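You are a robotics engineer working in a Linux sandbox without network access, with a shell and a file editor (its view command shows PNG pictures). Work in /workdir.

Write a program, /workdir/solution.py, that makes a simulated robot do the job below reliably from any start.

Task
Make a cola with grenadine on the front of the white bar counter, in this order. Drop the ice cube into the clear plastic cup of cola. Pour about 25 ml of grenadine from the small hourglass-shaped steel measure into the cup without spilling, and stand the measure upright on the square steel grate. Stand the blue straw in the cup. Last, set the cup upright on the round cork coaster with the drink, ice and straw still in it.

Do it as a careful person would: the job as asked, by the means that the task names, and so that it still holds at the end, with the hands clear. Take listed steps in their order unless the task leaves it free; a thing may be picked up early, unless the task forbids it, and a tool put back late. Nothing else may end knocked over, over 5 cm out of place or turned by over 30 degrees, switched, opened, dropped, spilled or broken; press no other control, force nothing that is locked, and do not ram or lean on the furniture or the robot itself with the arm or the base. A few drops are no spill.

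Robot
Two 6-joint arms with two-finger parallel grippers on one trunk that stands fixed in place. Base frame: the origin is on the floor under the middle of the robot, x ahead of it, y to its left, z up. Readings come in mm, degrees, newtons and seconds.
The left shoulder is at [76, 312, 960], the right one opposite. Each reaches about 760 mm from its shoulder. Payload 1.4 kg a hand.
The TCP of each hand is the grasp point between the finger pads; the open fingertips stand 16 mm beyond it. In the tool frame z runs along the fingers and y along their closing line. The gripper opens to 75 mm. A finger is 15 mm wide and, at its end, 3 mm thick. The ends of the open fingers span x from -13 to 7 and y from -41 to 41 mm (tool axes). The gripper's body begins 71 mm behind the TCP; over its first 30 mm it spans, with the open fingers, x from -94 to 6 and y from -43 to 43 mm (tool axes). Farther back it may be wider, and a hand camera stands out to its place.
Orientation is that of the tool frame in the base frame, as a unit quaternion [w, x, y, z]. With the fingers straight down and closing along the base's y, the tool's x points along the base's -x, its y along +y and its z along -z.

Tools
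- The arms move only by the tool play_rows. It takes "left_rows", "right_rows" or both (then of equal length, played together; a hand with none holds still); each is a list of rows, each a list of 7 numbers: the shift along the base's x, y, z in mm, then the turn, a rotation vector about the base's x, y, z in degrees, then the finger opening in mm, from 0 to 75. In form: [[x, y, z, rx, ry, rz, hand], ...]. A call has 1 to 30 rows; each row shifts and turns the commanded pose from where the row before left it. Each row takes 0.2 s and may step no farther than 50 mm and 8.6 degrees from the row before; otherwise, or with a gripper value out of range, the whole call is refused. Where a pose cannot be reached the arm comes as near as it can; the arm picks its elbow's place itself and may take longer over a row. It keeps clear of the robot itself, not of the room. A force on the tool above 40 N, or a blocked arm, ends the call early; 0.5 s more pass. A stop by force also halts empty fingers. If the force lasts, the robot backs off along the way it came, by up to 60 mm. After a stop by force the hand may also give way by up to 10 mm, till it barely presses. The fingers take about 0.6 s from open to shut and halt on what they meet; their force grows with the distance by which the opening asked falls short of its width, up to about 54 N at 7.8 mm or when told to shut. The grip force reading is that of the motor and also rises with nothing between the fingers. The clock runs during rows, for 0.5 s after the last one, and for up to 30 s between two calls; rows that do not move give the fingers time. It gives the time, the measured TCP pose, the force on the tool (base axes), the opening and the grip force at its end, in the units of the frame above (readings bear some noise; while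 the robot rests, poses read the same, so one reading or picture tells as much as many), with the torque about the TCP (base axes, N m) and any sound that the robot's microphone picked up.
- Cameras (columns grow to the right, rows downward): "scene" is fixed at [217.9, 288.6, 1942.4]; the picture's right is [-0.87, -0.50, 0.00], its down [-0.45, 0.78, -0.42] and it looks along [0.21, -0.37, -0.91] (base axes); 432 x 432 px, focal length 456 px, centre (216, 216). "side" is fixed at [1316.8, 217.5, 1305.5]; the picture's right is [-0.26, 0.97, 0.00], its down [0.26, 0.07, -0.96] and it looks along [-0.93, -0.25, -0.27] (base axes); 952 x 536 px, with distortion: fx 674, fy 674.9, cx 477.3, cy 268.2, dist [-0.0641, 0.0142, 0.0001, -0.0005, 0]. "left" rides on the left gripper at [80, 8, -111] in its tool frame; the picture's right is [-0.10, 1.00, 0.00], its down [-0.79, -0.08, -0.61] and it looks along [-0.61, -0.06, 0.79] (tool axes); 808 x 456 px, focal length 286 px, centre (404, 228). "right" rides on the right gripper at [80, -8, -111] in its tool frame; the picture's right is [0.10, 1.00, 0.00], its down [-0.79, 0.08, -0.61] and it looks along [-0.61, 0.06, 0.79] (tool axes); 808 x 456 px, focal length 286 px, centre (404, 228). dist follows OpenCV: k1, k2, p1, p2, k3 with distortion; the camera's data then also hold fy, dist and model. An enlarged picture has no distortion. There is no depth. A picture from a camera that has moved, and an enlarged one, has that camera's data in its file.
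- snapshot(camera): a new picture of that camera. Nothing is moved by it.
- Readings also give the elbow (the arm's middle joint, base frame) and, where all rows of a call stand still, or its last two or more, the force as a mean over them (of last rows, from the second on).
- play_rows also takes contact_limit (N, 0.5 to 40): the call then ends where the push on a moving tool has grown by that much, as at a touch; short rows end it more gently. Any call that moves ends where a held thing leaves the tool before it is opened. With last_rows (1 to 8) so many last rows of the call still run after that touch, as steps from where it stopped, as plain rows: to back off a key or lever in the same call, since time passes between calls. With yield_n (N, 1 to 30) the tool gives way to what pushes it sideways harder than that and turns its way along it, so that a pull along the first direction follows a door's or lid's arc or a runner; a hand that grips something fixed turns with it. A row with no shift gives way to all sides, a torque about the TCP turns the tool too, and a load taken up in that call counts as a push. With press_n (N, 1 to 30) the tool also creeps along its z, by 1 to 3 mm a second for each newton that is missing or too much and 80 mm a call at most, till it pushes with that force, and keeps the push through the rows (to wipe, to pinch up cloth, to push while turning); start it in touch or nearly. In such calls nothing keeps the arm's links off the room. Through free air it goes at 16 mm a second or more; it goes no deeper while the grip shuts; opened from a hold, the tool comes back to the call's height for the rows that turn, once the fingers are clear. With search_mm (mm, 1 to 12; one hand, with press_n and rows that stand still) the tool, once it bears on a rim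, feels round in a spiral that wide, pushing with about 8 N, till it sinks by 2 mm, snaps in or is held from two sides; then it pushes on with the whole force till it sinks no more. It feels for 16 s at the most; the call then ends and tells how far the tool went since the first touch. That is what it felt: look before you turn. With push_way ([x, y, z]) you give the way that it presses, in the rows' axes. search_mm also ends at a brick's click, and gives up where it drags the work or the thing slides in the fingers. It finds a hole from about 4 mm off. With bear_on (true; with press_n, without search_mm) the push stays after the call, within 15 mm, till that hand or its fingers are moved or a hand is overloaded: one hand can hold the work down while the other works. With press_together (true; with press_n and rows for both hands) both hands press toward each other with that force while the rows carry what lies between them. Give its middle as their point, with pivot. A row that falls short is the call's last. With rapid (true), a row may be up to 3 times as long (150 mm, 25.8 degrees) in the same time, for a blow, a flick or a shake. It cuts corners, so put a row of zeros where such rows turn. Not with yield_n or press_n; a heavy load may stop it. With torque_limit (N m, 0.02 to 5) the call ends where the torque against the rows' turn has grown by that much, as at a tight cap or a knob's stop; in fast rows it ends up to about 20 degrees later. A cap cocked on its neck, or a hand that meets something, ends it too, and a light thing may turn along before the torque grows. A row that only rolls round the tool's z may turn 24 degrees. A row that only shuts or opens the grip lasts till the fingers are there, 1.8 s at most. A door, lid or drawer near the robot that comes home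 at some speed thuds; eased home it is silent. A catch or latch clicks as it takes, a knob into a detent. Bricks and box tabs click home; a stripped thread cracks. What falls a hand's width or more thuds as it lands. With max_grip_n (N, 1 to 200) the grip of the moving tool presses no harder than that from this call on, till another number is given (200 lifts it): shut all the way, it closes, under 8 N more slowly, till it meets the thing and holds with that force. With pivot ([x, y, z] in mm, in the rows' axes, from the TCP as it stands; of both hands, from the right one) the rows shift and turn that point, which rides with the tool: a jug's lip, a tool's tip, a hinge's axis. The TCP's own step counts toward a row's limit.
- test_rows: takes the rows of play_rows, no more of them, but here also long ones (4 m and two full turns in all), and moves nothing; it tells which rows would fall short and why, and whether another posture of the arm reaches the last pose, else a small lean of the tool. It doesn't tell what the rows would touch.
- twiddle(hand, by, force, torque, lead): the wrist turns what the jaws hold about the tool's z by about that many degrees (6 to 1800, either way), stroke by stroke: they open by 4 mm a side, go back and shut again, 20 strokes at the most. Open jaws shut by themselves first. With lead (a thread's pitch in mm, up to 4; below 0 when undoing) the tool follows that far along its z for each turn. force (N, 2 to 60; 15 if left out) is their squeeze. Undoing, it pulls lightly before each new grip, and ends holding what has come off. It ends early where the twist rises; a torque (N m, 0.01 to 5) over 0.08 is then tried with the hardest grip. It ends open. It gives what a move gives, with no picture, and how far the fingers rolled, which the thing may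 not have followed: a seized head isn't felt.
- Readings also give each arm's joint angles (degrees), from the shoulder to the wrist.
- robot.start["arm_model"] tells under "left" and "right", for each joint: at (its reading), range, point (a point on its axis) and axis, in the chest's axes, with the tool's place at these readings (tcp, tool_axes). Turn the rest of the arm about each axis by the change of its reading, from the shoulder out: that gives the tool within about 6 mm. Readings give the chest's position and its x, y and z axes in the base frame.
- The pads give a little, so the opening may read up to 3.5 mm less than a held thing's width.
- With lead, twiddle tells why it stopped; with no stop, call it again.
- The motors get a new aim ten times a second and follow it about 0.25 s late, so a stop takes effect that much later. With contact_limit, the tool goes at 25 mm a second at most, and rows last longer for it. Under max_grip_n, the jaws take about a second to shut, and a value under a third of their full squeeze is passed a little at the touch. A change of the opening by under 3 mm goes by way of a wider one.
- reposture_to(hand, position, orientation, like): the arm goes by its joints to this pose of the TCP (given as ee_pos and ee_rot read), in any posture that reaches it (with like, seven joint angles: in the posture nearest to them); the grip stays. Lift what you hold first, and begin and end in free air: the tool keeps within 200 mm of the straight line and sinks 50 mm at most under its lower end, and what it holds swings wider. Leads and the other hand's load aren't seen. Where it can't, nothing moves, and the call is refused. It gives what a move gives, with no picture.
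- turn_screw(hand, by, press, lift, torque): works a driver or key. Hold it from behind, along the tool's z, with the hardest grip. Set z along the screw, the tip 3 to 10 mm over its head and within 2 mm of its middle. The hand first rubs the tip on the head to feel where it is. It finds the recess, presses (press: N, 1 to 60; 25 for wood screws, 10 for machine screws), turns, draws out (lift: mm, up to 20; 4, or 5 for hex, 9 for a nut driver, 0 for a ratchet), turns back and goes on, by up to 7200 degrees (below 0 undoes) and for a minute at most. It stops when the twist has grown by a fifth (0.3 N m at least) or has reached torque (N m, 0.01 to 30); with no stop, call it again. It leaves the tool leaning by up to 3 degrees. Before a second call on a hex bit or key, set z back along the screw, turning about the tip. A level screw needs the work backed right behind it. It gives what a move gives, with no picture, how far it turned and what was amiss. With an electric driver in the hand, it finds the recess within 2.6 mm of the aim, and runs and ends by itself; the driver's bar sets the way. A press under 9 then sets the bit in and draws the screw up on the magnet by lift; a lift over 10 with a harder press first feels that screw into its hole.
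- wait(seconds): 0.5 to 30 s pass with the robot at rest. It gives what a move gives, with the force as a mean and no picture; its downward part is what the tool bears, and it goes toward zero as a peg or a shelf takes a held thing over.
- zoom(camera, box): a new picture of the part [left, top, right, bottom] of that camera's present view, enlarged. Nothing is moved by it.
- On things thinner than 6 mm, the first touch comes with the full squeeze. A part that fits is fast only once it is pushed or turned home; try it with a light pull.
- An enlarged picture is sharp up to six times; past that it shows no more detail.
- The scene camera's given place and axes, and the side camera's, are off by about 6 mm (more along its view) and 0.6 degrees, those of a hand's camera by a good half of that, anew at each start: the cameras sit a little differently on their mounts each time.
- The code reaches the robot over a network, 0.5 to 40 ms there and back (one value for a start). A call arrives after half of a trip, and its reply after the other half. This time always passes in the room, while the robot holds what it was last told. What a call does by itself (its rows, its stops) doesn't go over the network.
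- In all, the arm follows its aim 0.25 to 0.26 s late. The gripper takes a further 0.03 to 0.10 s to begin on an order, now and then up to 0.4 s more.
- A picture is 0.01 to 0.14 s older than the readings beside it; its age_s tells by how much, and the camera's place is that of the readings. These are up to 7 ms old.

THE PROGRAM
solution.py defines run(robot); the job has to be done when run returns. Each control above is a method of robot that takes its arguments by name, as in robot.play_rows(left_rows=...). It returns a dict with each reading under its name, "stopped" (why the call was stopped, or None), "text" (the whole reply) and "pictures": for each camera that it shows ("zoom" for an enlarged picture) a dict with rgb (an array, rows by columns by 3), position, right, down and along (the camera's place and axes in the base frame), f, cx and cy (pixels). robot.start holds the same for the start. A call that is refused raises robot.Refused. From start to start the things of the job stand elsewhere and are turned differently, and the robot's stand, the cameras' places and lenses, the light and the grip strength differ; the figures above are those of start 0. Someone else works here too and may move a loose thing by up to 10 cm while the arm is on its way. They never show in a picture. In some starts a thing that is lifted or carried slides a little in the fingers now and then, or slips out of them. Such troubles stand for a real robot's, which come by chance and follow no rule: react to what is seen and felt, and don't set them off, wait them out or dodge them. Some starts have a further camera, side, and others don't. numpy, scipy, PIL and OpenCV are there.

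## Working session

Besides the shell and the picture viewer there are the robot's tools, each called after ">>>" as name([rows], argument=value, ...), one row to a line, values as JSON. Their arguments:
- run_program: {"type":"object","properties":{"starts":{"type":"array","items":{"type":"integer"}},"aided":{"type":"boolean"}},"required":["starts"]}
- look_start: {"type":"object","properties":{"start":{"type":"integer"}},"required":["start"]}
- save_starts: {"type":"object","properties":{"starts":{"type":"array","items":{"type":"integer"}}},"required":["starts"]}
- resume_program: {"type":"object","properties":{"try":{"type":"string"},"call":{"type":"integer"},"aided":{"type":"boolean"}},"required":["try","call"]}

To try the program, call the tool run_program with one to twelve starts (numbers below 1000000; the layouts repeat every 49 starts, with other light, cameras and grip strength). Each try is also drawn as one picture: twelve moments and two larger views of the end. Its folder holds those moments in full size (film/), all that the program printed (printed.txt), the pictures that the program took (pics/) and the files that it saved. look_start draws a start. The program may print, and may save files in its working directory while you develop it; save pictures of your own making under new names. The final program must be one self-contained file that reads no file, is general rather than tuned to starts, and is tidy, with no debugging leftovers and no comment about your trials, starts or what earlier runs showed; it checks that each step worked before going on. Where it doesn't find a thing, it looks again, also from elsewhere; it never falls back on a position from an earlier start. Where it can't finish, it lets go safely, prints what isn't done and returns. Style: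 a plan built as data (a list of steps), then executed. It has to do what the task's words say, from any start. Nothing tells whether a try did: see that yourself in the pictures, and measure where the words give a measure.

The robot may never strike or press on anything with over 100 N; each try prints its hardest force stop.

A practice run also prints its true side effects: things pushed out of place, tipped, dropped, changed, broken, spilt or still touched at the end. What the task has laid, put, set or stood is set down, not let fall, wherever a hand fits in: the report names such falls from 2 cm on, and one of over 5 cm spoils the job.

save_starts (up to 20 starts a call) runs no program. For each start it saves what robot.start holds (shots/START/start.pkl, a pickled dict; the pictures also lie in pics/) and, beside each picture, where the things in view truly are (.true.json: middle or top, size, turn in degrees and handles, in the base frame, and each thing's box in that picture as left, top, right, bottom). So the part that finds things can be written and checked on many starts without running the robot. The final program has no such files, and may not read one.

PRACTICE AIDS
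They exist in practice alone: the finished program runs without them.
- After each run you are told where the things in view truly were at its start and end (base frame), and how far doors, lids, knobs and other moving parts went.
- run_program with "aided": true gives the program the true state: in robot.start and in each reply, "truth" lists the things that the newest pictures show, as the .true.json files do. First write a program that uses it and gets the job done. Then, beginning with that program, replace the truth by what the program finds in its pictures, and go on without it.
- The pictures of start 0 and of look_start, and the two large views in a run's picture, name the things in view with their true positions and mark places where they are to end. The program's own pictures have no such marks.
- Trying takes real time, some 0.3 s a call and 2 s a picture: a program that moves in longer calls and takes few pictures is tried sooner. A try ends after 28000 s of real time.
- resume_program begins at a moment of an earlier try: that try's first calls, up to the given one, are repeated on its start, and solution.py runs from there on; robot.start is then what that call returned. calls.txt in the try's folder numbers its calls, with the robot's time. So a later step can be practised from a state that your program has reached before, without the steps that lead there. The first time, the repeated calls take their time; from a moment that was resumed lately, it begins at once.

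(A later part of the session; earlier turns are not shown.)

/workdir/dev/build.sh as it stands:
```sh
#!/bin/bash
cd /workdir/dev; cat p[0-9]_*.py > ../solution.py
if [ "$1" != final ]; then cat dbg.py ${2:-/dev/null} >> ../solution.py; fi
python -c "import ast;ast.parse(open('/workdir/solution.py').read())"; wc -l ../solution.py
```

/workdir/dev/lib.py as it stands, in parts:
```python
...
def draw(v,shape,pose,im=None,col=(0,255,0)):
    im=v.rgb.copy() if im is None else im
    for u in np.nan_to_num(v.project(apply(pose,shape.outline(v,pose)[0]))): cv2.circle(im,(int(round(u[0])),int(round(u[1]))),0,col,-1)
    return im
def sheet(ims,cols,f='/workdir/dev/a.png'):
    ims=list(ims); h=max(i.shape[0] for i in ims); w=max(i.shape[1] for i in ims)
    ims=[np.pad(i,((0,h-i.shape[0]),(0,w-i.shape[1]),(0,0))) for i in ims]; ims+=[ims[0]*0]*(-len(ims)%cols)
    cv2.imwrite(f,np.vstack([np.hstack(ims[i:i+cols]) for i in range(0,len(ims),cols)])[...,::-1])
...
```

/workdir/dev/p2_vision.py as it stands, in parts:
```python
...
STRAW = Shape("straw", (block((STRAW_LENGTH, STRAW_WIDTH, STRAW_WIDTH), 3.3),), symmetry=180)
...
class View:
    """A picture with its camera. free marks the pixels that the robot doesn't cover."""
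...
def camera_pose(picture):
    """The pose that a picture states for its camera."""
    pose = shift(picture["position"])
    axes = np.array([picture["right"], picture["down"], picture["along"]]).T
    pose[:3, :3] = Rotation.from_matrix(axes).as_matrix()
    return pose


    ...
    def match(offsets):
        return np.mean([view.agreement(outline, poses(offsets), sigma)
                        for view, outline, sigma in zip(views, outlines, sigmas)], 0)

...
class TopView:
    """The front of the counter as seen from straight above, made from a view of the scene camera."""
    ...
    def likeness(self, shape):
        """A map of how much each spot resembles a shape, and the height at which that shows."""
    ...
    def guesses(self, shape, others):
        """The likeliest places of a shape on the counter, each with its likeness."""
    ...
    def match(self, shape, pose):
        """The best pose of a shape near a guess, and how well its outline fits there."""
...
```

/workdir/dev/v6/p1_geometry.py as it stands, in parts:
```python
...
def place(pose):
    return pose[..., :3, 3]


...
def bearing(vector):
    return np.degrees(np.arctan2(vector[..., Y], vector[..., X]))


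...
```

```bash
cd /workdir/dev; cat p5_bar.py p6_ways.py
```

```text
# ---------------------------------------------------------------- the scene

class Bar:
    """The robot's arms and what it knows of the things on the counter."""
    SEARCH_ORDER = (COASTER, CUP, MEASURE, GRATE, STRAW, ICE)
    LEAST_SCORE = {COASTER: 0.45, CUP: 0.4, MEASURE: 0.4, GRATE: 0.42, STRAW: 0.6, ICE: 0.5}
    LEAST_HAND_SCORE = {COASTER: 0.35, CUP: 0.35, MEASURE: 0.35, GRATE: 0.35, STRAW: 0.4, ICE: 0.38}
    WANDER = {shape: (3, 3, 0, 0, 0, turn)      # how far a second look may correct a thing
              for shape, turn in {COASTER: 0, CUP: 0, MEASURE: 0, GRATE: 1.5, STRAW: 1.5, ICE: 6}.items()}

    def __init__(self, robot):
        self.robot = robot
        self.arms = [Arm(robot, side) for side in SIDES]
        self.overview = View(robot.start["pictures"]["scene"], camera_pose(robot.start["pictures"]["scene"]))
        self.stated = self.overview.pose
        self.things = {}
        self.loose = list(self.SEARCH_ORDER)        # what is to be found on the bare counter
        self.doubted = set()                        # what seemed to have moved since the last survey
        self.trusted = set()                        # what seemed so, but hadn't
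        self.tried = []                             # where a hand has reached for the ice cube
        self.landmarks = None

    def without(self, *shapes):
        return {shape: pose for shape, pose in self.things.items() if shape not in shapes}

    def scene_view(self, picture):
        view = View(picture, self.overview.pose)
        for arm in self.arms:
            arm.hide(view)
        return view

    def zoom(self, box):
        return self.robot.zoom(camera="scene", box=[int(edge) for edge in box])["pictures"]["zoom"]

    def close_up(self, points):
        """An enlarged view of the scene camera that takes in these points."""
        pixels, size = self.overview.project(points), len(self.overview.rgb)
        side = int(np.clip(np.ptp(pixels, axis=0).max() + 24, size / 6, size))
        corner = np.clip((pixels.min(0) + pixels.max(0) - side) // 2, 0, size - side)
        return self.scene_view(self.zoom([*corner, *(corner + side)]))

    def mosaic(self):
        size = len(self.overview.rgb) // 3
        tiles = [[self.zoom(size * np.array([column, row, column + 1, row + 1])) for column in range(3)]
                 for row in range(3)]
        rgb = np.vstack([np.hstack([tile["rgb"] for tile in row]) for row in tiles])
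        return self.scene_view({**tiles[0][0], "rgb": rgb})

    def park(self, swing=0):
        """Take the arms out of the scene camera's way. A drink stays upright."""
        for arm in self.arms:
            goal = PARK + (swing, 0, 0, 0, 0, 0)
            if arm.held in (MEASURE, CUP):
                pitch = arm.joints[1:4].sum()
                goal[1] += max(0, pitch - 165)
                goal[3:] = pitch - goal[1:3].sum(), *arm.joints[4:]
            if np.abs(arm.joints - goal).max() > 8:
                arm.travel(goal, self.things)

    def unfold(self):
        """Take the hands up past the counter's edge, and out of the scene camera's way."""
        for arm in self.arms:
            tool = arm.tool
            path = arm.chain.solve(between(tool, shift(UP * max(0, 1010 - tool[Z, 3])) @ tool, 8))
            arm.follow(np.clip(path, JOINT_LOW + 5, JOINT_HIGH - 5), QUICK)
            arm.follow(np.linspace(arm.joints, PARK, 20), QUICK)

    def arms_are_raised(self):
        return all(np.abs(arm.joints - PARK).max() < 8 for arm in self.arms)

    def things_are_found(self):
        return all(shape in self.things for shape in self.loose)

    def spot(self, top, shape, others):
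        """The likeliest pose of a shape, and how well it fits there. Close-ups decide between near rivals."""
        guesses, rivals = list(top.guesses(shape, others)), []
        if shape in self.things:
            guesses.append((self.things[shape], guesses[-1][1]))
        for guess, likeness in guesses:
            pose, score = top.match(shape, guess)
            failures = sum(shape is ICE and length(place(pose) - spot) < 20 for spot in self.tried)
            rivals.append((score + 0.5 * likeness - 0.2 * failures, pose, score))
        rivals.sort(key=lambda rival: -rival[0])
        rivals = [rival for rival in rivals if rival[0] > rivals[0][0] - 0.35]
        if all(length(place(pose) - place(rivals[0][1])) < 20 for _, pose, _ in rivals):
            return rivals[0][1:]
        rivals = [(worth, *fit([self.close_up(apply(pose, shape.cloud))], shape, pose, self.WANDER[shape]))
                  for worth, pose, _ in rivals]
        return max(rivals, key=lambda rival: rival[0] + rival[2])[1:]

    def survey(self):
        """Find everything that lies on the counter; with the arms elsewhere if something doesn't show."""
        for swing, strictness in ((0, 1), (-25, 0.85), (25, 0.7)):
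            self.park(swing)
            view = self.mosaic()
            top, found = TopView(view), self.without(*self.loose)
            for shape in sorted(self.loose, key=self.SEARCH_ORDER.index):
                found[shape], score = self.spot(top, shape, found)
                if score < strictness * self.LEAST_SCORE[shape]:
                    break
            else:
                self.trusted = {shape for shape in self.doubted | self.trusted if shape in self.things
                                and length(place(found[shape]) - place(self.things[shape])) < 8}
                self.things, self.doubted, self.landmarks = found, set(), Landmarks(view, found)
                return
        raise Setback(f"the {shape.name} is not to be seen")

    def refit(self, shape, view=None, farthest=12):
        """Match a standing thing to a hand's view, or else to a close-up. Tells whether it is still there."""
        old, least = self.things[shape], (self.LEAST_HAND_SCORE if view else self.LEAST_SCORE)[shape]
        view = view or self.close_up(apply(old, shape.cloud))
        pose, score = fit([view], shape, old, self.WANDER[shape])
        if score < least or length(place(pose) - place(old)) > farthest:
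            return False
        # A view from low down tells the thing's bearing, but hardly its distance or its turn.
        ray = place(old) - place(view.pose)
        steepness, way = min(1, 1.5 * (ray[Z] / length(ray)) ** 2), ray[:2] / length(ray[:2])
        change = difference(pose, old) * (1, 1, 1, 1, 1, steepness)
        change[:2] -= (1 - steepness) * (change[:2] @ way) * way
        self.things[shape] = moved(old, change)
        return True

    def watch(self, shape, view=None):
        """Make sure that a thing hasn't been moved."""
        if not (self.refit(shape, view) or shape in self.trusted):
            self.doubted.add(shape)
            raise Setback(f"the {shape.name} is not where it was")

    def step_aside(self, arm, shape):
        """Swing an arm just out of the scene camera's line to a thing."""
        joints = arm.joints + np.outer(sorted(range(-44, 45, 4), key=abs), (1, 0, 0, 0, 0, 0))
        centres, radii = arm.body(joints)
        ray = place(self.overview.pose) - place(self.things[shape])
        gaps = length(np.cross(centres - place(self.things[shape]), ray / length(ray))) - radii
        free = (gaps.min(1) > 80) & (arm.clearance(joints, self.things, arm.opening, arm.held, arm.hold) > 10)
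        if free.any():
            arm.travel(joints[np.argmax(free)], self.things)
        else:
            self.park()

    def sight(self, arm, view, doubt=0.3):
        """Improve the calibration with a picture from a hand, and set that view's pose right."""
        located = self.landmarks.locate(view, self.things, doubt)
        if located:
            arm.model.sightings.append(Sighting(arm.links, *located[:2], self.overview.pose, located[2]))
            pose = calibrate([one.model for one in self.arms], self.stated)

            def corrected(points):
                return self.overview.onto(self.overview.project(points), points[:, Z], pose)

            for shape, old in self.things.items():
                middle = apply(old, shape.cloud).mean(0, keepdims=True)
                self.things[shape] = shift((corrected(middle) - middle)[0]) @ old
            self.landmarks.marks = corrected(self.landmarks.marks[0]), self.landmarks.marks[1]
            self.overview.pose = self.landmarks.scene.pose = pose
        view.pose = arm.tool @ arm.model.seat

    def viewpoints(self, arm, count):
        """Postures, as unlike as can be, from which a hand's camera sees much of the things."""
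        spots = np.array([place(pose) for pose in self.things.values()])
        draw = RANDOM.uniform((360, -600, 1060, -50, 25, -70), (760, 600, 1150, 50, 85, 70), (4000, 6))
        headings = bearing(draw[:, :3] - arm.chain.root) + draw[:, 3]
        tools = shift(draw[:, :3]) @ pointing(headings, draw[:, 4]) @ about(Z, draw[:, 5])
        joints = arm.chain.solve(tools)
        tools, joints = tools[arm.room(joints) > 8], joints[arm.room(joints) > 8]
        blank = View(self.robot.start["pictures"][arm.side], arm.model.seat)
        for side in (1, -1):
            blank.cover(finger(OPEN, side, 4), blank.free)
        blank.cover(PALM, blank.free)
        local = apply(np.linalg.inv(tools), spots + 20 * UP)
        shown = sample(cv2.erode(blank.free, np.ones((21, 21)), borderValue=0), blank.project(local), cv2.INTER_NEAREST)
        worth = (shown * np.minimum(1, 300 / length(local - place(arm.model.seat)))).sum(1)
        worth *= arm.clearance(joints, self.things, OPEN) > 45
        novelty = np.full(len(joints), 60.0)
        for _ in range(count):
            chosen = joints[np.argmax(worth * novelty)]
            novelty = np.minimum(novelty, length(joints - chosen))
            yield chosen

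    def calibrate_arms(self):
        for arm in self.arms:
            for joints in self.viewpoints(arm, 10):
                if arm.model.is_sure():
                    break
                arm.travel(joints, self.things, leeway=40)
                if arm.model.tips is None:
                    arm.sight_tips()
                self.sight(arm, arm.look(), 1 if len(arm.model.sightings) < 2 else 0.5)
            self.park()

    def arms_are_calibrated(self):
        return all(arm.model.is_sure() for arm in self.arms)


# ------------------------------------------------------------------ grasps

@dataclass(frozen=True)
class Grasp:
    """How a thing is picked up."""
    shape: Shape
    tools: np.ndarray       # tool poses in the thing's frame,
    costs: np.ndarray       # and how much each is disliked
    opening: float
    force: float
    widths: tuple           # between which the fingers come to rest on it
    slack: tuple = ()       # how far it may slide and turn in them, where the hand's camera can tell

    def holds(self, width):
        return self.widths[0] < width < self.widths[1]


def fingertips(opening, section=0):
    """Corners of both fingers at their ends, or at a section farther back."""
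    return np.vstack([finger(opening, side)[4 * section:4 * section + 4] for side in (1, -1)])


def ice_grasp(opening=54):
    """By two sides, with the fingertips low and past its middle."""
    pitch, low = grid((30, 33, 36, 40, 46, 54, 62, 72, 82), (3, 8))
    tools = pointing(0, pitch)
    tools[:, :3, 3] = vectors(-8 * np.cos(np.radians(pitch)), 0,
                              low - apply(tools, fingertips(opening))[..., Z].min(1))
    return Grasp(ICE, tools, 0.1 * np.abs(pitch - 66) + 0.6 * (low - 3), opening, 15, (18, 39))


def measure_grasp():
    """Across its mouth, from the side, and as deep in the fingers as the arm's reach allows."""
    pitch, depth = grid((17, 20, 23, 26, 30, 36, 44), (1, 0.5, 0))
    tools = shift(MEASURE_HEIGHT * UP) @ pointing(0, pitch) @ shift(vectors(14 + 5 * depth, 0, 6 + 10 * depth))
    costs = 0.1 * np.abs(pitch - 25) + 8 * (1 - depth)
    return Grasp(MEASURE, tools, costs, OPEN, FULL_SQUEEZE, (25, 48), (3, 1, 3, 7, 7, 0))


def straw_grasp(opening=36):
    """Near one end, with the fingertips on the counter."""
    pitch, along = grid((50, 58, 66, 74, 82, 90), (-62, -50, 50, 62))
    tools = pointing(0, pitch)
    tools[:, :3, 3] = vectors(along - 13 * np.cos(np.radians(pitch)), 0,
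                              0.3 - apply(tools, fingertips(opening))[..., Z].min(1))
    costs = 0.25 * (90 - pitch) + 0.1 * (62 - np.abs(along))
    return Grasp(STRAW, tools, costs, opening, 15, (2, 10))


def cup_grasp():
    """By its wall, with one finger inside."""
    pitch, side = grid((32, 40, 50, 60, 70, 80), (1, -1))
    tools = shift(vectors(-2, side * (CUP_WALL - 1), CUP_HEIGHT - 8)) @ about(X, -5 * side) @ pointing(0, pitch)
    return Grasp(CUP, tools, 0.2 * np.abs(pitch - 70), 34, 40, (0.5, 16), (3, 3, 4, 3, 3, 0))


ICE_GRASP, MEASURE_GRASP, STRAW_GRASP, CUP_GRASP = ice_grasp(), measure_grasp(), straw_grasp(), cup_grasp()


# -------------------------------------------------------------------- ways

# The pour: the measure's tilt, and its lip's place past the cup's middle and over its rim. What
# runs down the measure's outside while it is steep drips into the cup.
POUR = np.array([(0, 10, 104), (13, 10, 101), (26, 10, 96), (40, 6, 82), (54, -1, 58), (62, -5, 46), (80, -12, 33)])
DOSE, DOSE_TILT, ML_PER_DEGREE = 25.0, 68.0, 0.4
DRAW_PRESS = 14.0       # how far below its way the hand is told to go while it draws the ice cube


@dataclass
class Way:
    """True joint angles for each pose of a move, and how much it is disliked."""
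    cost: float
    joints: np.ndarray


def best_way(arm, tools, costs, opening, things, held=None, hold=None, rises=()):
    """The best of some sequences of tool poses, or None. It begins with its first pose raised."""
    joints = arm.chain.solve(tools)
    joints = np.concatenate([raised(joints[:, :1], np.array(rises, float)), joints], 1)
    room = arm.room(joints).min(1)
    joints, room, costs = joints[room > 1], room[room > 1], np.broadcast_to(costs, room.shape)[room > 1]
    costs = (costs + np.maximum(0, 12 - room) + np.abs(joints[:, -1, 4:] - (90, 0)) @ (0.03, 0.02)
             + 0.01 * np.minimum(length(joints[:, 0] - arm.joints), 60))
    order, way = np.argsort(costs), Way(np.inf, None)
    for first in range(0, len(order), 20):
        batch = order[first:first + 20]
        if way.cost < costs[batch[0]] + 1:
            break
        path = np.linspace(joints[batch, :-1], joints[batch, 1:], 4)
        gaps = arm.clearance(path, things, opening, held, hold).min((0, 2))
        totals = np.where(gaps > 2, costs[batch] + np.maximum(0, 12 - gaps) ** 2 / 4, np.inf)
        if totals.min() < way.cost:
            way = Way(totals.min(), joints[batch[np.argmin(totals)]])
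    return way if np.isfinite(way.cost) else None


class Planner(Bar):
    """Works out where the arms have to go. A hold is a thing's pose in the tool frame."""

    def __init__(self, robot):
        super().__init__(robot)
        self.tilt = DOSE_TILT           # at which the pour ends
        self.ice_spot = np.zeros(2)     # from the cup's middle

    def way_to_pick(self, arm, grasp, tool):
        shape = grasp.shape
        turn, skew = grid(range(0, 360, shape.symmetry or 10), range(-35, 36, 7) if shape is ICE else [0])
        tools = (self.things[shape] @ about(Z, turn + skew) @ tool)[:, None] @ shift(vectors(0, 0, (-55, -32, -14, 0)))
        return best_way(arm, tools, 0.012 * skew ** 2, grasp.opening, self.things, rises=(20,))

    def way_to_draw_ice(self, arm, opening):
        """The lower fingertip hooks over the cube's far edge and slides it nearer. The steeper it is, the better."""
        ranges = np.array([(-40, 40), (15, 45), (-112, 112), (15, 22), (-60, 60), (30, 125)])
        heading, pitch, roll, past, aside, far = np.random.default_rng(0).uniform(*ranges.T, (60000, 6)).T
        cube, others = place(self.things[ICE]), self.without(ICE)
        facing = about(Z, bearing(cube - arm.chain.root) + heading)
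        tools = facing @ pointing(0, pitch) @ about(Z, roll)
        lower = np.where(tools[:, Z, Y, None, None] < 0, finger(opening, 1), finger(opening, -1))
        corners = apply(tools, lower[:, :8])
        tip, lowest = corners[:, :4].mean(1), corners[:, :4, Z].min(1)
        slope = (corners[:, 4:, Z].min(1) - lowest) / 12
        tools[:, :3, 3] = cube + past[:, None] * facing[:, :3, X] + vectors(*-tip.T[:2], ICE.height - 4 - lowest)
        chosen = (slope > 0.07) & (arm.room(arm.chain.solve(tools)) > 1)
        tools, facing, slope, past, aside, far = (part[chosen] for part in (tools, facing, slope, past, aside, far))
        pulls = apply(facing @ about(Z, aside), vectors((0, 1, 2, 3), 0, 0) / -3) * far[:, None, None]
        gaps = np.min([shape.distance(apply(np.linalg.inv(pose), cube + pulls)) for shape, pose in others.items()], 0)
        left = length((cube + pulls[:, -1] - arm.chain.root)[:, :2])
        costs = (1 / (slope + 0.03) + 0.08 * (22 - past) ** 2 + 0.1 * np.abs(aside) + 0.02 * far + 0.03 * opening
                 + 0.12 * np.maximum(0, left - 570) + np.maximum(0, 60 - gaps[:, -1]) ** 2 / 80)
        clear = gaps.min(1) > 25
        higher = {shape: shift(0.6 * DRAW_PRESS * UP) @ pose for shape, pose in others.items()}
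        return best_way(arm, (shift(pulls) @ tools[:, None])[clear], costs[clear], opening, higher, rises=(20,))

    def way_to_drop_ice(self, arm, hold):
        heading, pitch, depth = grid(range(-45, 46, 15), (28, 35, 45, 55, 65, 75), (0, 8, 16, 24))
        cup = place(self.things[CUP])
        tools = pointing(bearing(cup - arm.chain.root) + heading, pitch)
        tools[:, :3, 3] = cup + vectors(0, 0, CUP_HEIGHT - depth) - apply(tools @ hold, 12 * UP[None])[:, 0]
        sequence = shift(vectors(0, 0, (depth[:, None] + 36) * (1, 0.5, 0))) @ tools[:, None]
        return best_way(arm, sequence, 0.3 * (24 - depth), 38, self.without(ICE), ICE, hold)

    def way_to_pour(self, arm, hold):
        """The lip is kept away from the fingers as far as the arm's reach allows."""
        tilts = np.linspace(0, self.tilt, 6)
        past, over = (np.interp(tilts, POUR[:, 0], POUR[:, column]) for column in (1, 2))
        heading, aside = grid(range(-60, 61, 8), (0, -15, 15, -28, 28, -38, 38, -48, 48, -58, 58, -68, 68))
        cup = place(self.things[CUP])
        toward = (bearing(cup - arm.chain.root) + heading + aside)[:, None]
        facing = bearing(np.linalg.inv(hold)[:3, Z])
        measures = (shift(cup) @ about(Z, toward) @ shift(vectors(past, 0, CUP_HEIGHT + over)) @ about(Y, tilts)
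                    @ shift((-MEASURE_RIM, 0, -MEASURE_HEIGHT)) @ about(Z, -aside - facing)[:, None])
        return best_way(arm, measures @ np.linalg.inv(hold), 10 * (np.abs(aside) / 48) ** 3, 2 * MEASURE_RIM,
                        self.without(MEASURE), MEASURE, hold)

    def way_to_stand(self, arm, hold, grasp, spots, costs):
        """Stand a thing on one of these spots. If it has to lean a little, it rights itself when let go."""
        for lean in (0, 6, 12):
            index, turn, toward = grid(range(len(spots)), range(0, 360, 10), range(0, 360, 60) if lean else [0])
            index, leaning = index.astype(int), about(Z, toward) @ about(Y, lean) @ about(Z, -toward)
            tools = shift(spots[index]) @ about(Z, turn) @ leaning @ np.linalg.inv(hold)
            way = best_way(arm, tools[:, None], costs[index] + 2 * lean, grasp.opening,
                           self.without(grasp.shape), rises=(32, 15))
            if way:
                return way
        return None

    def way_to_grate(self, arm, hold):
        offsets = vectors(*grid(*[(0, -16, 16, -32, 32)] * 2), 0)
        spots = apply(self.things[GRATE], offsets + GRATE.height * UP)
        return self.way_to_stand(arm, hold, MEASURE_GRASP, spots, 0.01 * length(offsets) ** 2)

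    def way_to_coaster(self, arm, hold):
        spots = place(self.things[COASTER])[None] + COASTER.height * UP
        return self.way_to_stand(arm, hold, CUP_GRASP, spots, np.zeros(1))

    def way_to_counter(self, arm, hold, grasp):
        """To a free spot among the other things, if possible one that both arms can reach."""
        others = self.without(grasp.shape)
        corners = np.array([place(pose) for pose in self.things.values()])
        shares = np.random.default_rng(0).dirichlet(np.full(len(corners), 0.4), 400)
        spots = shares @ corners * (1, 1, 0) + COUNTER * UP
        gaps = np.min([shape.distance(apply(np.linalg.inv(pose), spots)) for shape, pose in others.items()], 0)
        far = np.max([length(spots - one.chain.root) for one in self.arms], 0)
        costs = 0.3 * np.maximum(0, 90 - gaps) + 0.1 * np.maximum(0, far - 560) + 1000 * (gaps < 45)
        fallback = None
        for index in np.argsort(costs)[:12]:
            ways = {one: self.way_to_stand(one, hold, grasp, spots[[index]], costs[[index]]) for one in self.arms}
            if all(ways.values()):
                return ways[arm]
            fallback = fallback or ways[arm]
        return fallback

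    def way_to_insert(self, arm, hold):
        """The straw enters by the middle of the mouth and goes down near the wall, beside the ice."""
        spot, twist, roll = grid(range(0, 360, 30), (0, -35, 35, -65, 65), range(0, 360, 15))
        cup = place(self.things[CUP])
        foot = cup + apply(about(Z, spot), np.array([[21.0, 0, 4]]))[:, 0]
        axis = cup + apply(about(Z, spot + twist), np.array([[27.0, 0, CUP_HEIGHT]]))[:, 0] - foot
        end = -np.sign(np.linalg.inv(hold)[X, 3])
        lean = np.degrees(np.arctan2(length(axis[:, :2]), axis[:, Z]))
        straws = (shift(foot) @ about(Z, bearing(axis)) @ about(Y, lean) @ about(Z, roll) @ about(Y, 90 * end)
                  @ shift((-end * STRAW_LENGTH / 2, 0, -STRAW_WIDTH / 2)))
        offsets = (cup - foot)[:, None] * vectors((1, 1, 0, 0), (1, 1, 0, 0), 0) + vectors(0, 0, (105, 68, 38, 0))
        sequence = shift(offsets) @ (straws @ np.linalg.inv(hold))[:, None]
        costs = 0.02 * np.abs(twist) + 2 * np.maximum(0, 25 - length((foot - cup)[:, :2] - self.ice_spot))
        return best_way(arm, sequence, costs, 24, self.without(STRAW))

    def choose(self, grasp, way, later=None):
        """The arm and the tool pose that best suit the picking, the way, and if possible a later way; or None."""
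        best, least = None, np.inf
        for index in np.argsort(grasp.costs):
            tool, hold = grasp.tools[index], np.linalg.inv(grasp.tools[index])
            for arm in self.arms:
                if grasp.costs[index] + 4 < least and (pick := self.way_to_pick(arm, grasp, tool)):
                    cost = grasp.costs[index] + pick.cost
                    if cost + 2 < least and (move := way(arm, hold)):
                        after = later and later(arm, hold)
                        cost += move.cost + (after.cost if after else 25 if later else 0)
                        if cost < least:
                            best, least = (arm, tool), cost
        return best

    def choose_draw(self):
        """The arm and the opening with which to draw the ice cube nearer; None if it is better taken where it lies."""
        picks = (self.way_to_pick(arm, ICE_GRASP, tool) for arm in self.arms for tool in ICE_GRASP.tools)
        least = min((way.cost for way in picks if way), default=np.inf)
        if least < 10:
            return None
        draws = {choice: way.cost for choice in itertools.product(self.arms, (0, OPEN))
                 if (way := self.way_to_draw_ice(*choice)) and way.cost < least + 10}
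        return min(draws, key=draws.get, default=None)
```

```bash
cd /workdir/dev; ./build.sh final; grep -n -i -E "debug|trial|start [0-9]|run 0|truth|pickle|open\(" ../solution.py; python -m pyflakes ../solution.py 2>/dev/null; awk 'length>120' ../solution.py | wc -l; cp ../solution.py final_a.py; df -h /workdir | tail -1; du -sh /workdir/runs
```

```text
1669 ../solution.py
0
/dev/vda        252G   21G   61G  26% /
18G	/workdir/runs
```

>>> run_program(starts=[610,611,612,613,614,615,616,617,618,619])

```text
start 610: the program ran to its end; ended at 232 s after 180 calls; force stops 0; side effects: none; picture: runs/030_start610/film.png
truly, at the start (base frame, mm): ice cube middle [511.0, 196.0, 912.0], turned -64.0 degrees; clear plastic cup middle [529.0, 65.0, 941.0], turned 96.0 degrees; spirit measure middle [665.0, -181.0, 944.0], turned -86.0 degrees; drip tray grate middle [549.0, -317.0, 907.0], turned 128.0 degrees; paper straw middle [430.0, 270.0, 904.0], turned -90.0 degrees; cup lane top [529.0, 65.0, 904.0], turned 96.0 degrees; coaster middle [533.0, -63.0, 903.0], turned 97.0 degrees
truly, at the end (base frame, mm): ice cube middle [535.0, 65.0, 919.0], turned -131.0 degrees; clear plastic cup middle [529.0, 65.0, 941.0], turned 96.0 degrees; spirit measure middle [544.0, -303.0, 958.0], turned -86.0 degrees; drip tray grate middle [549.0, -317.0, 907.0], turned 127.0 degrees; paper straw middle [421.0, 371.0, 903.0], turned -90.0 degrees; cup lane top [529.0, 65.0, 904.0], turned 96.0 degrees; coaster middle [533.0, -63.0, 903.0], turned 97.0 degrees
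The drink has risen by about 24 ml.
Trying to stand the straw in the cup: the straw is not where it was.
Trying to stand the straw in the cup: no hand can pick up the straw from here.
Trying to stand the straw in the cup: no hand can pick up the straw from here.
Trying to stand the straw in the cup: no hand can pick up the straw from here.
Not done: stand the straw in the cup; set the cup on the coaster; have the straw in the served cup.

start 611: the program ran to its end; ended at 296 s after 169 calls; force stops 0; side effects: none; picture: runs/030_start611/film.png
truly, at the start (base frame, mm): ice cube middle [425.0, 219.0, 912.0], turned -146.0 degrees; clear plastic cup middle [575.0, -16.0, 941.0], turned 84.0 degrees; spirit measure middle [519.0, -182.0, 944.0], turned 95.0 degrees; drip tray grate middle [556.0, -310.0, 907.0], turned -84.0 degrees; paper straw middle [430.0, 270.0, 904.0], turned -90.0 degrees; cup lane top [575.0, -16.0, 904.0], turned 84.0 degrees; coaster middle [395.0, -121.0, 903.0], turned -166.0 degrees
truly, at the end (base frame, mm): ice cube middle [393.0, -109.0, 926.0], turned -176.0 degrees; clear plastic cup middle [396.0, -118.0, 947.0], turned 88.0 degrees; spirit measure middle [552.0, -312.0, 958.0], turned 79.0 degrees; drip tray grate middle [556.0, -310.0, 907.0], turned -84.0 degrees; paper straw middle [416.0, -109.0, 973.0], turned -112.0 degrees; cup lane top [396.0, -118.0, 910.0], turned 88.0 degrees; coaster middle [400.0, -118.0, 903.0], turned -166.0 degrees
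The drink has risen by about 24 ml.
The drink stands on the coaster.

start 612: the program ran to its end; ended at 401 s after 224 calls; force stops 0; side effects: none; picture: runs/030_start612/film.png
truly, at the start (base frame, mm): ice cube middle [744.0, 63.0, 912.0], turned 98.0 degrees; clear plastic cup middle [641.0, 174.0, 941.0], turned -107.0 degrees; spirit measure middle [648.0, -11.0, 944.0], turned 140.0 degrees; drip tray grate middle [640.0, -393.0, 907.0], turned 40.0 degrees; paper straw middle [580.0, 320.0, 904.0], turned -90.0 degrees; cup lane top [641.0, 174.0, 904.0], turned -107.0 degrees; coaster middle [545.0, -84.0, 903.0], turned 87.0 degrees
truly, at the end (base frame, mm): ice cube middle [535.0, -80.0, 926.0], turned 163.0 degrees; clear plastic cup middle [544.0, -84.0, 947.0], turned -98.0 degrees; spirit measure middle [639.0, -388.0, 958.0], turned 90.0 degrees; drip tray grate middle [640.0, -393.0, 907.0], turned 40.0 degrees; paper straw middle [526.0, -96.0, 973.0], turned -78.0 degrees; cup lane top [544.0, -84.0, 910.0], turned -98.0 degrees; coaster middle [547.0, -85.0, 903.0], turned 88.0 degrees
The drink has risen by about 25 ml.
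The drink stands on the coaster.

start 613: the program ran to its end; ended at 354 s after 220 calls; force stops 0; side effects: none; picture: runs/030_start613/film.png
truly, at the start (base frame, mm): ice cube middle [607.0, 22.0, 912.0], turned 153.0 degrees; clear plastic cup middle [525.0, -98.0, 941.0], turned 62.0 degrees; spirit measure middle [570.0, -214.0, 944.0], turned 174.0 degrees; drip tray grate middle [589.0, -404.0, 907.0], turned -19.0 degrees; paper straw middle [430.0, 170.0, 904.0], turned -90.0 degrees; cup lane top [525.0, -98.0, 904.0], turned 62.0 degrees; coaster middle [382.0, -138.0, 903.0], turned 6.0 degrees
truly, at the end (base frame, mm): ice cube middle [391.0, -139.0, 925.0], turned -177.0 degrees; clear plastic cup middle [381.0, -139.0, 947.0], turned 58.0 degrees; spirit measure middle [588.0, -404.0, 958.0], turned 154.0 degrees; drip tray grate middle [591.0, -404.0, 907.0], turned -19.0 degrees; paper straw middle [387.0, -160.0, 972.0], turned 145.0 degrees; cup lane top [381.0, -139.0, 910.0], turned 58.0 degrees; coaster middle [385.0, -138.0, 903.0], turned 6.0 degrees
Trying to drop the ice cube into the cup: the ice cube is not where it was.
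The drink has risen by about 26 ml.
The drink stands on the coaster.

start 614: the program ran to its end; ended at 279 s after 169 calls; force stops 0; side effects: none; picture: runs/030_start614/film.png
truly, at the start (base frame, mm): ice cube middle [517.0, 78.0, 912.0], turned 50.0 degrees; clear plastic cup middle [601.0, -64.0, 941.0], turned -23.0 degrees; spirit measure middle [672.0, -193.0, 944.0], turned -121.0 degrees; drip tray grate middle [524.0, -452.0, 907.0], turned -2.0 degrees; paper straw middle [430.0, 270.0, 904.0], turned -90.0 degrees; cup lane top [601.0, -64.0, 904.0], turned -23.0 degrees; coaster middle [463.0, -147.0, 903.0], turned 62.0 degrees
truly, at the end (base frame, mm): ice cube middle [459.0, -138.0, 926.0], turned 104.0 degrees; clear plastic cup middle [461.0, -148.0, 947.0], turned -21.0 degrees; spirit measure middle [522.0, -449.0, 958.0], turned -158.0 degrees; drip tray grate middle [524.0, -452.0, 907.0], turned -2.0 degrees; paper straw middle [479.0, -134.0, 973.0], turned -9.0 degrees; cup lane top [461.0, -148.0, 910.0], turned -21.0 degrees; coaster middle [465.0, -146.0, 903.0], turned 62.0 degrees
The drink has risen by about 25 ml.
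The drink stands on the coaster.

start 615: the program ran to its end; ended at 300 s after 173 calls; force stops 0; side effects: none; picture: runs/030_start615/film.png
truly, at the start (base frame, mm): ice cube middle [591.0, 241.0, 912.0], turned -12.0 degrees; clear plastic cup middle [473.0, 35.0, 941.0], turned 71.0 degrees; spirit measure middle [590.0, -125.0, 944.0], turned 14.0 degrees; drip tray grate middle [620.0, -301.0, 907.0], turned -54.0 degrees; paper straw middle [430.0, 270.0, 904.0], turned -90.0 degrees; cup lane top [473.0, 35.0, 904.0], turned 71.0 degrees; coaster middle [399.0, -117.0, 903.0], turned -46.0 degrees
truly, at the end (base frame, mm): ice cube middle [404.0, -111.0, 926.0], turned -62.0 degrees; clear plastic cup middle [400.0, -118.0, 947.0], turned 54.0 degrees; spirit measure middle [615.0, -298.0, 958.0], turned -5.0 degrees; drip tray grate middle [620.0, -301.0, 907.0], turned -54.0 degrees; paper straw middle [414.0, -138.0, 974.0], turned -10.0 degrees; cup lane top [400.0, -118.0, 910.0], turned 54.0 degrees; coaster middle [400.0, -119.0, 903.0], turned -46.0 degrees
The drink has risen by about 25 ml.
The drink stands on the coaster.

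start 616: the program ran to its end; ended at 295 s after 174 calls; force stops 0; side effects: none; picture: runs/030_start616/film.png
truly, at the start (base frame, mm): ice cube middle [641.0, -23.0, 912.0], turned 162.0 degrees; clear plastic cup middle [440.0, -22.0, 941.0], turned -11.0 degrees; spirit measure middle [610.0, -236.0, 944.0], turned -121.0 degrees; drip tray grate middle [482.0, -383.0, 907.0], turned -21.0 degrees; paper straw middle [430.0, 170.0, 904.0], turned -90.0 degrees; cup lane top [440.0, -22.0, 904.0], turned -11.0 degrees; coaster middle [501.0, -158.0, 903.0], turned 109.0 degrees
truly, at the end (base frame, mm): ice cube middle [506.0, -155.0, 926.0], turned 74.0 degrees; clear plastic cup middle [499.0, -158.0, 947.0], turned -34.0 degrees; spirit measure middle [480.0, -380.0, 958.0], turned -142.0 degrees; drip tray grate middle [482.0, -383.0, 907.0], turned -21.0 degrees; paper straw middle [475.0, -158.0, 974.0], turned -143.0 degrees; cup lane top [499.0, -158.0, 910.0], turned -34.0 degrees; coaster middle [501.0, -158.0, 903.0], turned 109.0 degrees
The drink has risen by about 24 ml.
The drink stands on the coaster.

start 617: the program ran to its end; ended at 280 s after 167 calls; force stops 0; side effects: none; picture: runs/030_start617/film.png
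truly, at the start (base frame, mm): ice cube middle [595.0, 16.0, 912.0], turned 116.0 degrees; clear plastic cup middle [436.0, -37.0, 941.0], turned 92.0 degrees; spirit measure middle [640.0, -57.0, 944.0], turned -12.0 degrees; drip tray grate middle [621.0, -309.0, 907.0], turned 38.0 degrees; paper straw middle [430.0, 270.0, 904.0], turned -90.0 degrees; cup lane top [436.0, -37.0, 904.0], turned 92.0 degrees; coaster middle [434.0, -149.0, 903.0], turned 98.0 degrees
truly, at the end (base frame, mm): ice cube middle [434.0, -162.0, 926.0], turned -85.0 degrees; clear plastic cup middle [433.0, -151.0, 947.0], turned 94.0 degrees; spirit measure middle [620.0, -304.0, 958.0], turned -33.0 degrees; drip tray grate middle [621.0, -309.0, 907.0], turned 39.0 degrees; paper straw middle [414.0, -161.0, 973.0], turned -169.0 degrees; cup lane top [434.0, -151.0, 910.0], turned 94.0 degrees; coaster middle [435.0, -149.0, 903.0], turned 98.0 degrees
The drink has risen by about 24 ml.
The drink stands on the coaster.

start 618: the program ran to its end; ended at 324 s after 210 calls; force stops 0; side effects: none; picture: runs/030_start618/film.png
truly, at the start (base frame, mm): ice cube middle [545.0, 213.0, 912.0], turned 50.0 degrees; clear plastic cup middle [523.0, -15.0, 941.0], turned 154.0 degrees; spirit measure middle [711.0, -56.0, 944.0], turned 92.0 degrees; drip tray grate middle [579.0, -329.0, 907.0], turned 140.0 degrees; paper straw middle [530.0, 270.0, 904.0], turned -90.0 degrees; cup lane top [523.0, -15.0, 904.0], turned 154.0 degrees; coaster middle [546.0, -149.0, 903.0], turned -170.0 degrees
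truly, at the end (base frame, mm): ice cube middle [537.0, -153.0, 926.0], turned 83.0 degrees; clear plastic cup middle [544.0, -149.0, 947.0], turned 140.0 degrees; spirit measure middle [582.0, -328.0, 958.0], turned 61.0 degrees; drip tray grate middle [579.0, -329.0, 907.0], turned 140.0 degrees; paper straw middle [556.0, -128.0, 974.0], turned 22.0 degrees; cup lane top [544.0, -149.0, 910.0], turned 140.0 degrees; coaster middle [547.0, -149.0, 903.0], turned -170.0 degrees
Trying to pour the grenadine into the cup: the right arm was stopped (stopped in row 8 (right hand): the held thing left the tool; the commanded pose is now the measured one).
The drink has risen by about 25 ml.
The drink stands on the coaster.

start 619: the program ran to its end; ended at 399 s after 274 calls; force stops 0; side effects: none; picture: runs/030_start619/film.png
truly, at the start (base frame, mm): ice cube middle [408.0, 206.0, 912.0], turned -2.0 degrees; clear plastic cup middle [640.0, 118.0, 941.0], turned -120.0 degrees; spirit measure middle [642.0, -161.0, 944.0], turned 2.0 degrees; drip tray grate middle [493.0, -301.0, 907.0], turned -147.0 degrees; paper straw middle [430.0, 370.0, 904.0], turned -90.0 degrees; cup lane top [640.0, 118.0, 904.0], turned -120.0 degrees; coaster middle [422.0, -23.0, 903.0], turned -105.0 degrees
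truly, at the end (base frame, mm): ice cube middle [415.0, -31.0, 925.0], turned -69.0 degrees; clear plastic cup middle [424.0, -25.0, 947.0], turned -159.0 degrees; spirit measure middle [480.0, -296.0, 958.0], turned 30.0 degrees; drip tray grate middle [493.0, -301.0, 907.0], turned -147.0 degrees; paper straw middle [413.0, -44.0, 973.0], turned -78.0 degrees; cup lane top [424.0, -25.0, 910.0], turned -159.0 degrees; coaster middle [426.0, -26.0, 903.0], turned -105.0 degrees
Trying to drop the ice cube into the cup: the left arm was stopped (stopped in row 8 (left hand): the held thing left the tool; the commanded pose is now the measured one).
Trying to drop the ice cube into the cup: the grate is not where it was.
Trying to drop the ice cube into the cup: the ice cube is not where it was.
The drink has risen by about 27 ml.
The drink stands on the coaster.
```

```bash
cd /workdir/runs/030_start610; ls; ls pics | tail -30; tail -45 calls.txt | cut -c1-200
```

```text
calls.txt
film
film.png
pics
printed.txt
solution.py
193_zoom.json
193_zoom.png
194_zoom.json
194_zoom.png
195_zoom.json
195_zoom.png
196_zoom.json
196_zoom.png
197_zoom.json
197_zoom.png
198_zoom.json
198_zoom.png
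199_zoom.json
199_zoom.png
200_zoom.json
200_zoom.png
201_zoom.json
201_zoom.png
202_zoom.json
202_zoom.png
203_zoom.json
203_zoom.png
204_zoom.json
204_zoom.png
205_zoom.json
205_zoom.png
206_zoom.json
206_zoom.png
207_zoom.json
207_zoom.png
136 223.8 s zoom
137 223.9 s zoom
138 224.2 s zoom
139 224.4 s zoom
140 224.6 s zoom
141 224.8 s zoom
142 225.0 s zoom
143 225.0 s zoom
144 225.1 s zoom
145 225.1 s zoom
146 225.1 s zoom
147 225.2 s zoom
148 225.2 s zoom
149 225.2 s zoom
150 225.3 s zoom
151 226.3 s zoom
152 226.5 s zoom
153 226.7 s zoom
154 227.3 s zoom
155 227.5 s zoom
156 227.7 s zoom
157 227.8 s zoom
158 228.0 s zoom
159 228.3 s zoom
160 228.4 s zoom
161 228.6 s zoom
162 228.8 s zoom
163 228.9 s zoom
164 228.9 s zoom
165 228.9 s zoom
166 229.0 s zoom
167 229.0 s zoom
168 229.1 s zoom
169 229.1 s zoom
170 229.1 s zoom
171 230.1 s zoom
172 230.3 s zoom
173 230.4 s zoom
174 231.1 s zoom
175 231.3 s zoom
176 231.4 s zoom
177 231.6 s zoom
178 231.9 s zoom
179 232.1 s zoom
180 232.2 s zoom
```

View /workdir/runs/030_start610/film.png

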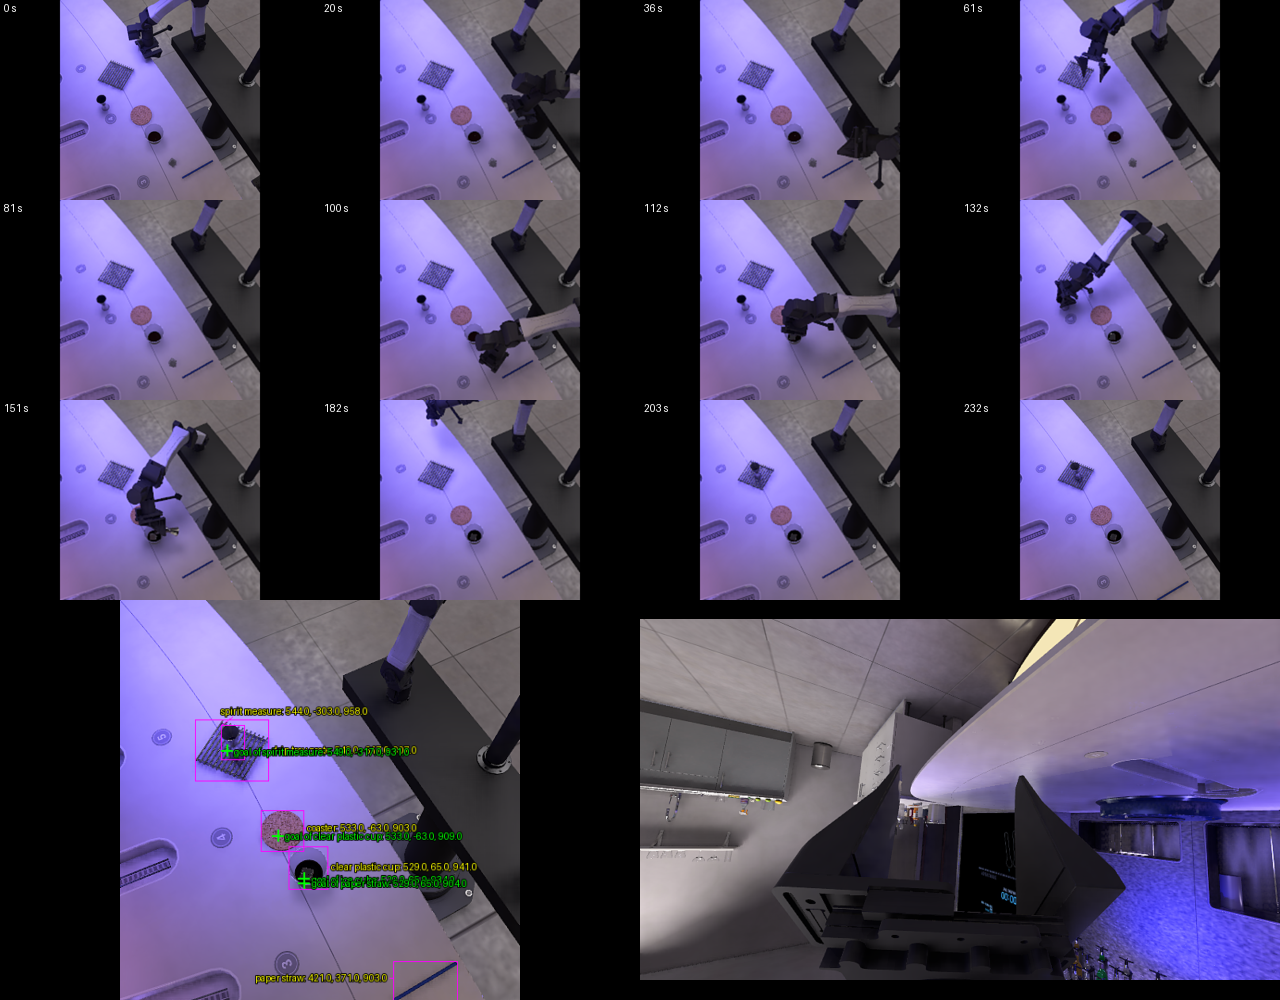

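```bash
cd /workdir/dev; cat lib.py | head -60; cat t60.py; cat ../runs/030_start610/pics/190_zoom.json; for i in $(seq 185 207); do python -c "
import json;d=json.load(open('../runs/030_start610/pics/${i}_zoom.json'));print($i,round(d['f']),round(d['cx']),round(d['cy']))"; done
```

```text
import glob,pickle,time,sys
for _f in sorted(glob.glob('/workdir/dev/p[0-9]_*.py')): exec(compile(open(_f).read(),_f,'exec'))
np.set_printoptions(precision=2,suppress=True,linewidth=200)
NAMES={ICE:'ice cube',CUP:'clear plastic cup',MEASURE:'spirit measure',GRATE:'drip tray grate',STRAW:'paper straw',COASTER:'coaster'}
def mosaics():
    for d,rgb,f,c,M,th in pickle.load(open('/workdir/dev/mos.pkl','rb')):
        yield d,View(dict(rgb=rgb,f=f,cx=c[0]+.5,cy=c[1]+.5),M),th
def draw(v,shape,pose,im=None,col=(0,255,0)):
    im=v.rgb.copy() if im is None else im
    for u in np.nan_to_num(v.project(apply(pose,shape.outline(v,pose)[0]))): cv2.circle(im,(int(round(u[0])),int(round(u[1]))),0,col,-1)
    return im
def sheet(ims,cols,f='/workdir/dev/a.png'):
    ims=list(ims); h=max(i.shape[0] for i in ims); w=max(i.shape[1] for i in ims)
    ims=[np.pad(i,((0,h-i.shape[0]),(0,w-i.shape[1]),(0,0))) for i in ims]; ims+=[ims[0]*0]*(-len(ims)%cols)
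    cv2.imwrite(f,np.vstack([np.hstack(ims[i:i+cols]) for i in range(0,len(ims),cols)])[...,::-1])
def kept(path):
    f=open(path,'rb'); out=[]
    while f.peek(1):
        x=pickle.load(f); out+=x if isinstance(x,list) else [x]
    return out
def mosaics2():
    for d,rgb,f,c,M,th in pickle.load(open('/workdir/dev/mos2.pkl','rb')):
        yield d,View(dict(rgb=rgb,f=f,cx=c[0]+.5,cy=c[1]+.5),M),th
def true_things(th):
    return {s: shift((*th[n]['centre'][:2],COUNTER))@about(Z,th[n]['yaw']) for s,n in NAMES.items()}
from lib import *
from multiprocessing import Pool
M=pickle.load(open('mos3.pkl','rb')); S={s.name:s for s in NAMES}
def mk(m):
    v=View(dict(rgb=m[1],f=m[2],cx=m[3][0]+.5,cy=m[3][1]+.5),m[4]); v.free=m[5]; return v
def margin(top,shape,L,h,t):
    vacant=top.view.free.copy()
    for o in Bar.SEARCH_ORDER[:Bar.SEARCH_ORDER.index(shape)]:
        if o.name in t: top.view.cover(apply(shift((*t[o.name][:2],900)),o.cloud),vacant)
    pk=np.argwhere((L==cv2.dilate(L,np.ones((17,17))))&(sample(vacant,top.pixels,cv2.INTER_NEAREST)>0)); pk=pk[np.argsort(-L[tuple(pk.T)])][:40]
    d=length(top.view.onto(top.pixels[tuple(pk.T)],900+h)[:,:2]-t[shape.name][:2]); ok=d<(45 if shape in(GRATE,STRAW) else 25); val=L[tuple(pk.T)]
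    if not ok.any(): return 99,0,val[0],99
    i=np.argmax(ok); return i,val[i],val[~ok][0],d[i]
def one(m):
    top=TopView(mk(m)); return {s.name:margin(top,s,*top.likeness(s),m[6]) for s in NAMES if s.name in m[6]}
if __name__=='__main__':
  with Pool(2) as P: R=P.map(one,M)
  for s in NAMES:
    a=np.array([r[s.name] for r in R if s.name in r]); print(s.name,len(a),'ranks',np.bincount(a[:,0].astype(int))[:12],(a[:,0]==99).sum(),'true',np.percentile(a[:,1],[0,5,50]),'false',np.percentile(a[:,2],[50,95,100]),'margin',np.sort(a[:,1]-a[:,2])[:4],'off',np.percentile(a[:,3],[50,100]))
{"position": [641.8, 351.4, 1922.2], "right": [-0.8845, 0.4665, 0.0], "down": [0.4169, 0.7906, -0.4484], "along": [-0.2092, -0.3966, -0.8938], "f": 1528.1, "cx": 216.0, "cy": 648.0, "age_s": 0.071}185 2096 276 -37
186 3056 468 24
187 3056 300 -216
188 2116 868 -465
189 1528 648 648
190 1528 216 648
191 1528 -216 648
192 1528 648 216
193 1528 216 216
194 1528 -216 216
195 1528 648 -216
196 1528 216 -216
197 1528 -216 -216
198 3056 300 -216
199 3056 300 -216
200 3056 -450 -186
201 2316 982 -173
202 2116 868 -465
203 2136 818 -474
204 2096 276 -37
205 3056 468 24
206 3056 300 -216
207 2116 872 -465
```

```bash
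cd /workdir/dev; cat >> lib.py <<'E'
def pic(run,i,kind='zoom'):
    import json
    d=json.load(open(f'/workdir/runs/{run}/pics/{i:03d}_{kind}.json')); d['rgb']=cv2.imread(f'/workdir/runs/{run}/pics/{i:03d}_{kind}.png')[...,::-1].copy(); return d
def mosaic_of(run,first):
    t=[pic(run,first+k) for k in range(9)]
    return View({**t[0],'rgb':np.vstack([np.hstack([x['rgb'] for x in t[r*3:r*3+3]]) for r in range(3)])},camera_pose(t[0]))
E
cat > t63.py <<'E'
from lib import *
v=mosaic_of('030_start610',189); top=TopView(v)
im=v.rgb.copy()
for g,l in top.guesses(STRAW,{}):
    p,s=top.match(STRAW,g); print(place(g),round(l,2),'->',place(p),bearing(p[:3,0]),round(s,2)); draw(v,STRAW,p,im)
L=top.likeness(STRAW)[0]
sheet([cv2.resize(im,(800,800)),pic('030_start610',202)['rgb'],pic('030_start610',203)['rgb'],pic('030_start610',207)['rgb']],4)
E
rm -f a.png /workdir/a.png; python t63.py; cp a.png /workdir/a.png
```

```text
[ 501.55 -353.23  900.  ] 0.05 -> [ 528.6 -332.7  900. ] 42.734940744083076 0.29
[520.97  71.1  900.  ] 0.02 -> [489.04  94.11 900.  ] 145.72030592354494 0.22
[897.5  126.38 900.  ] 0.0 -> [858.39 139.12 900.  ] 170.4391984902496 0.86
```

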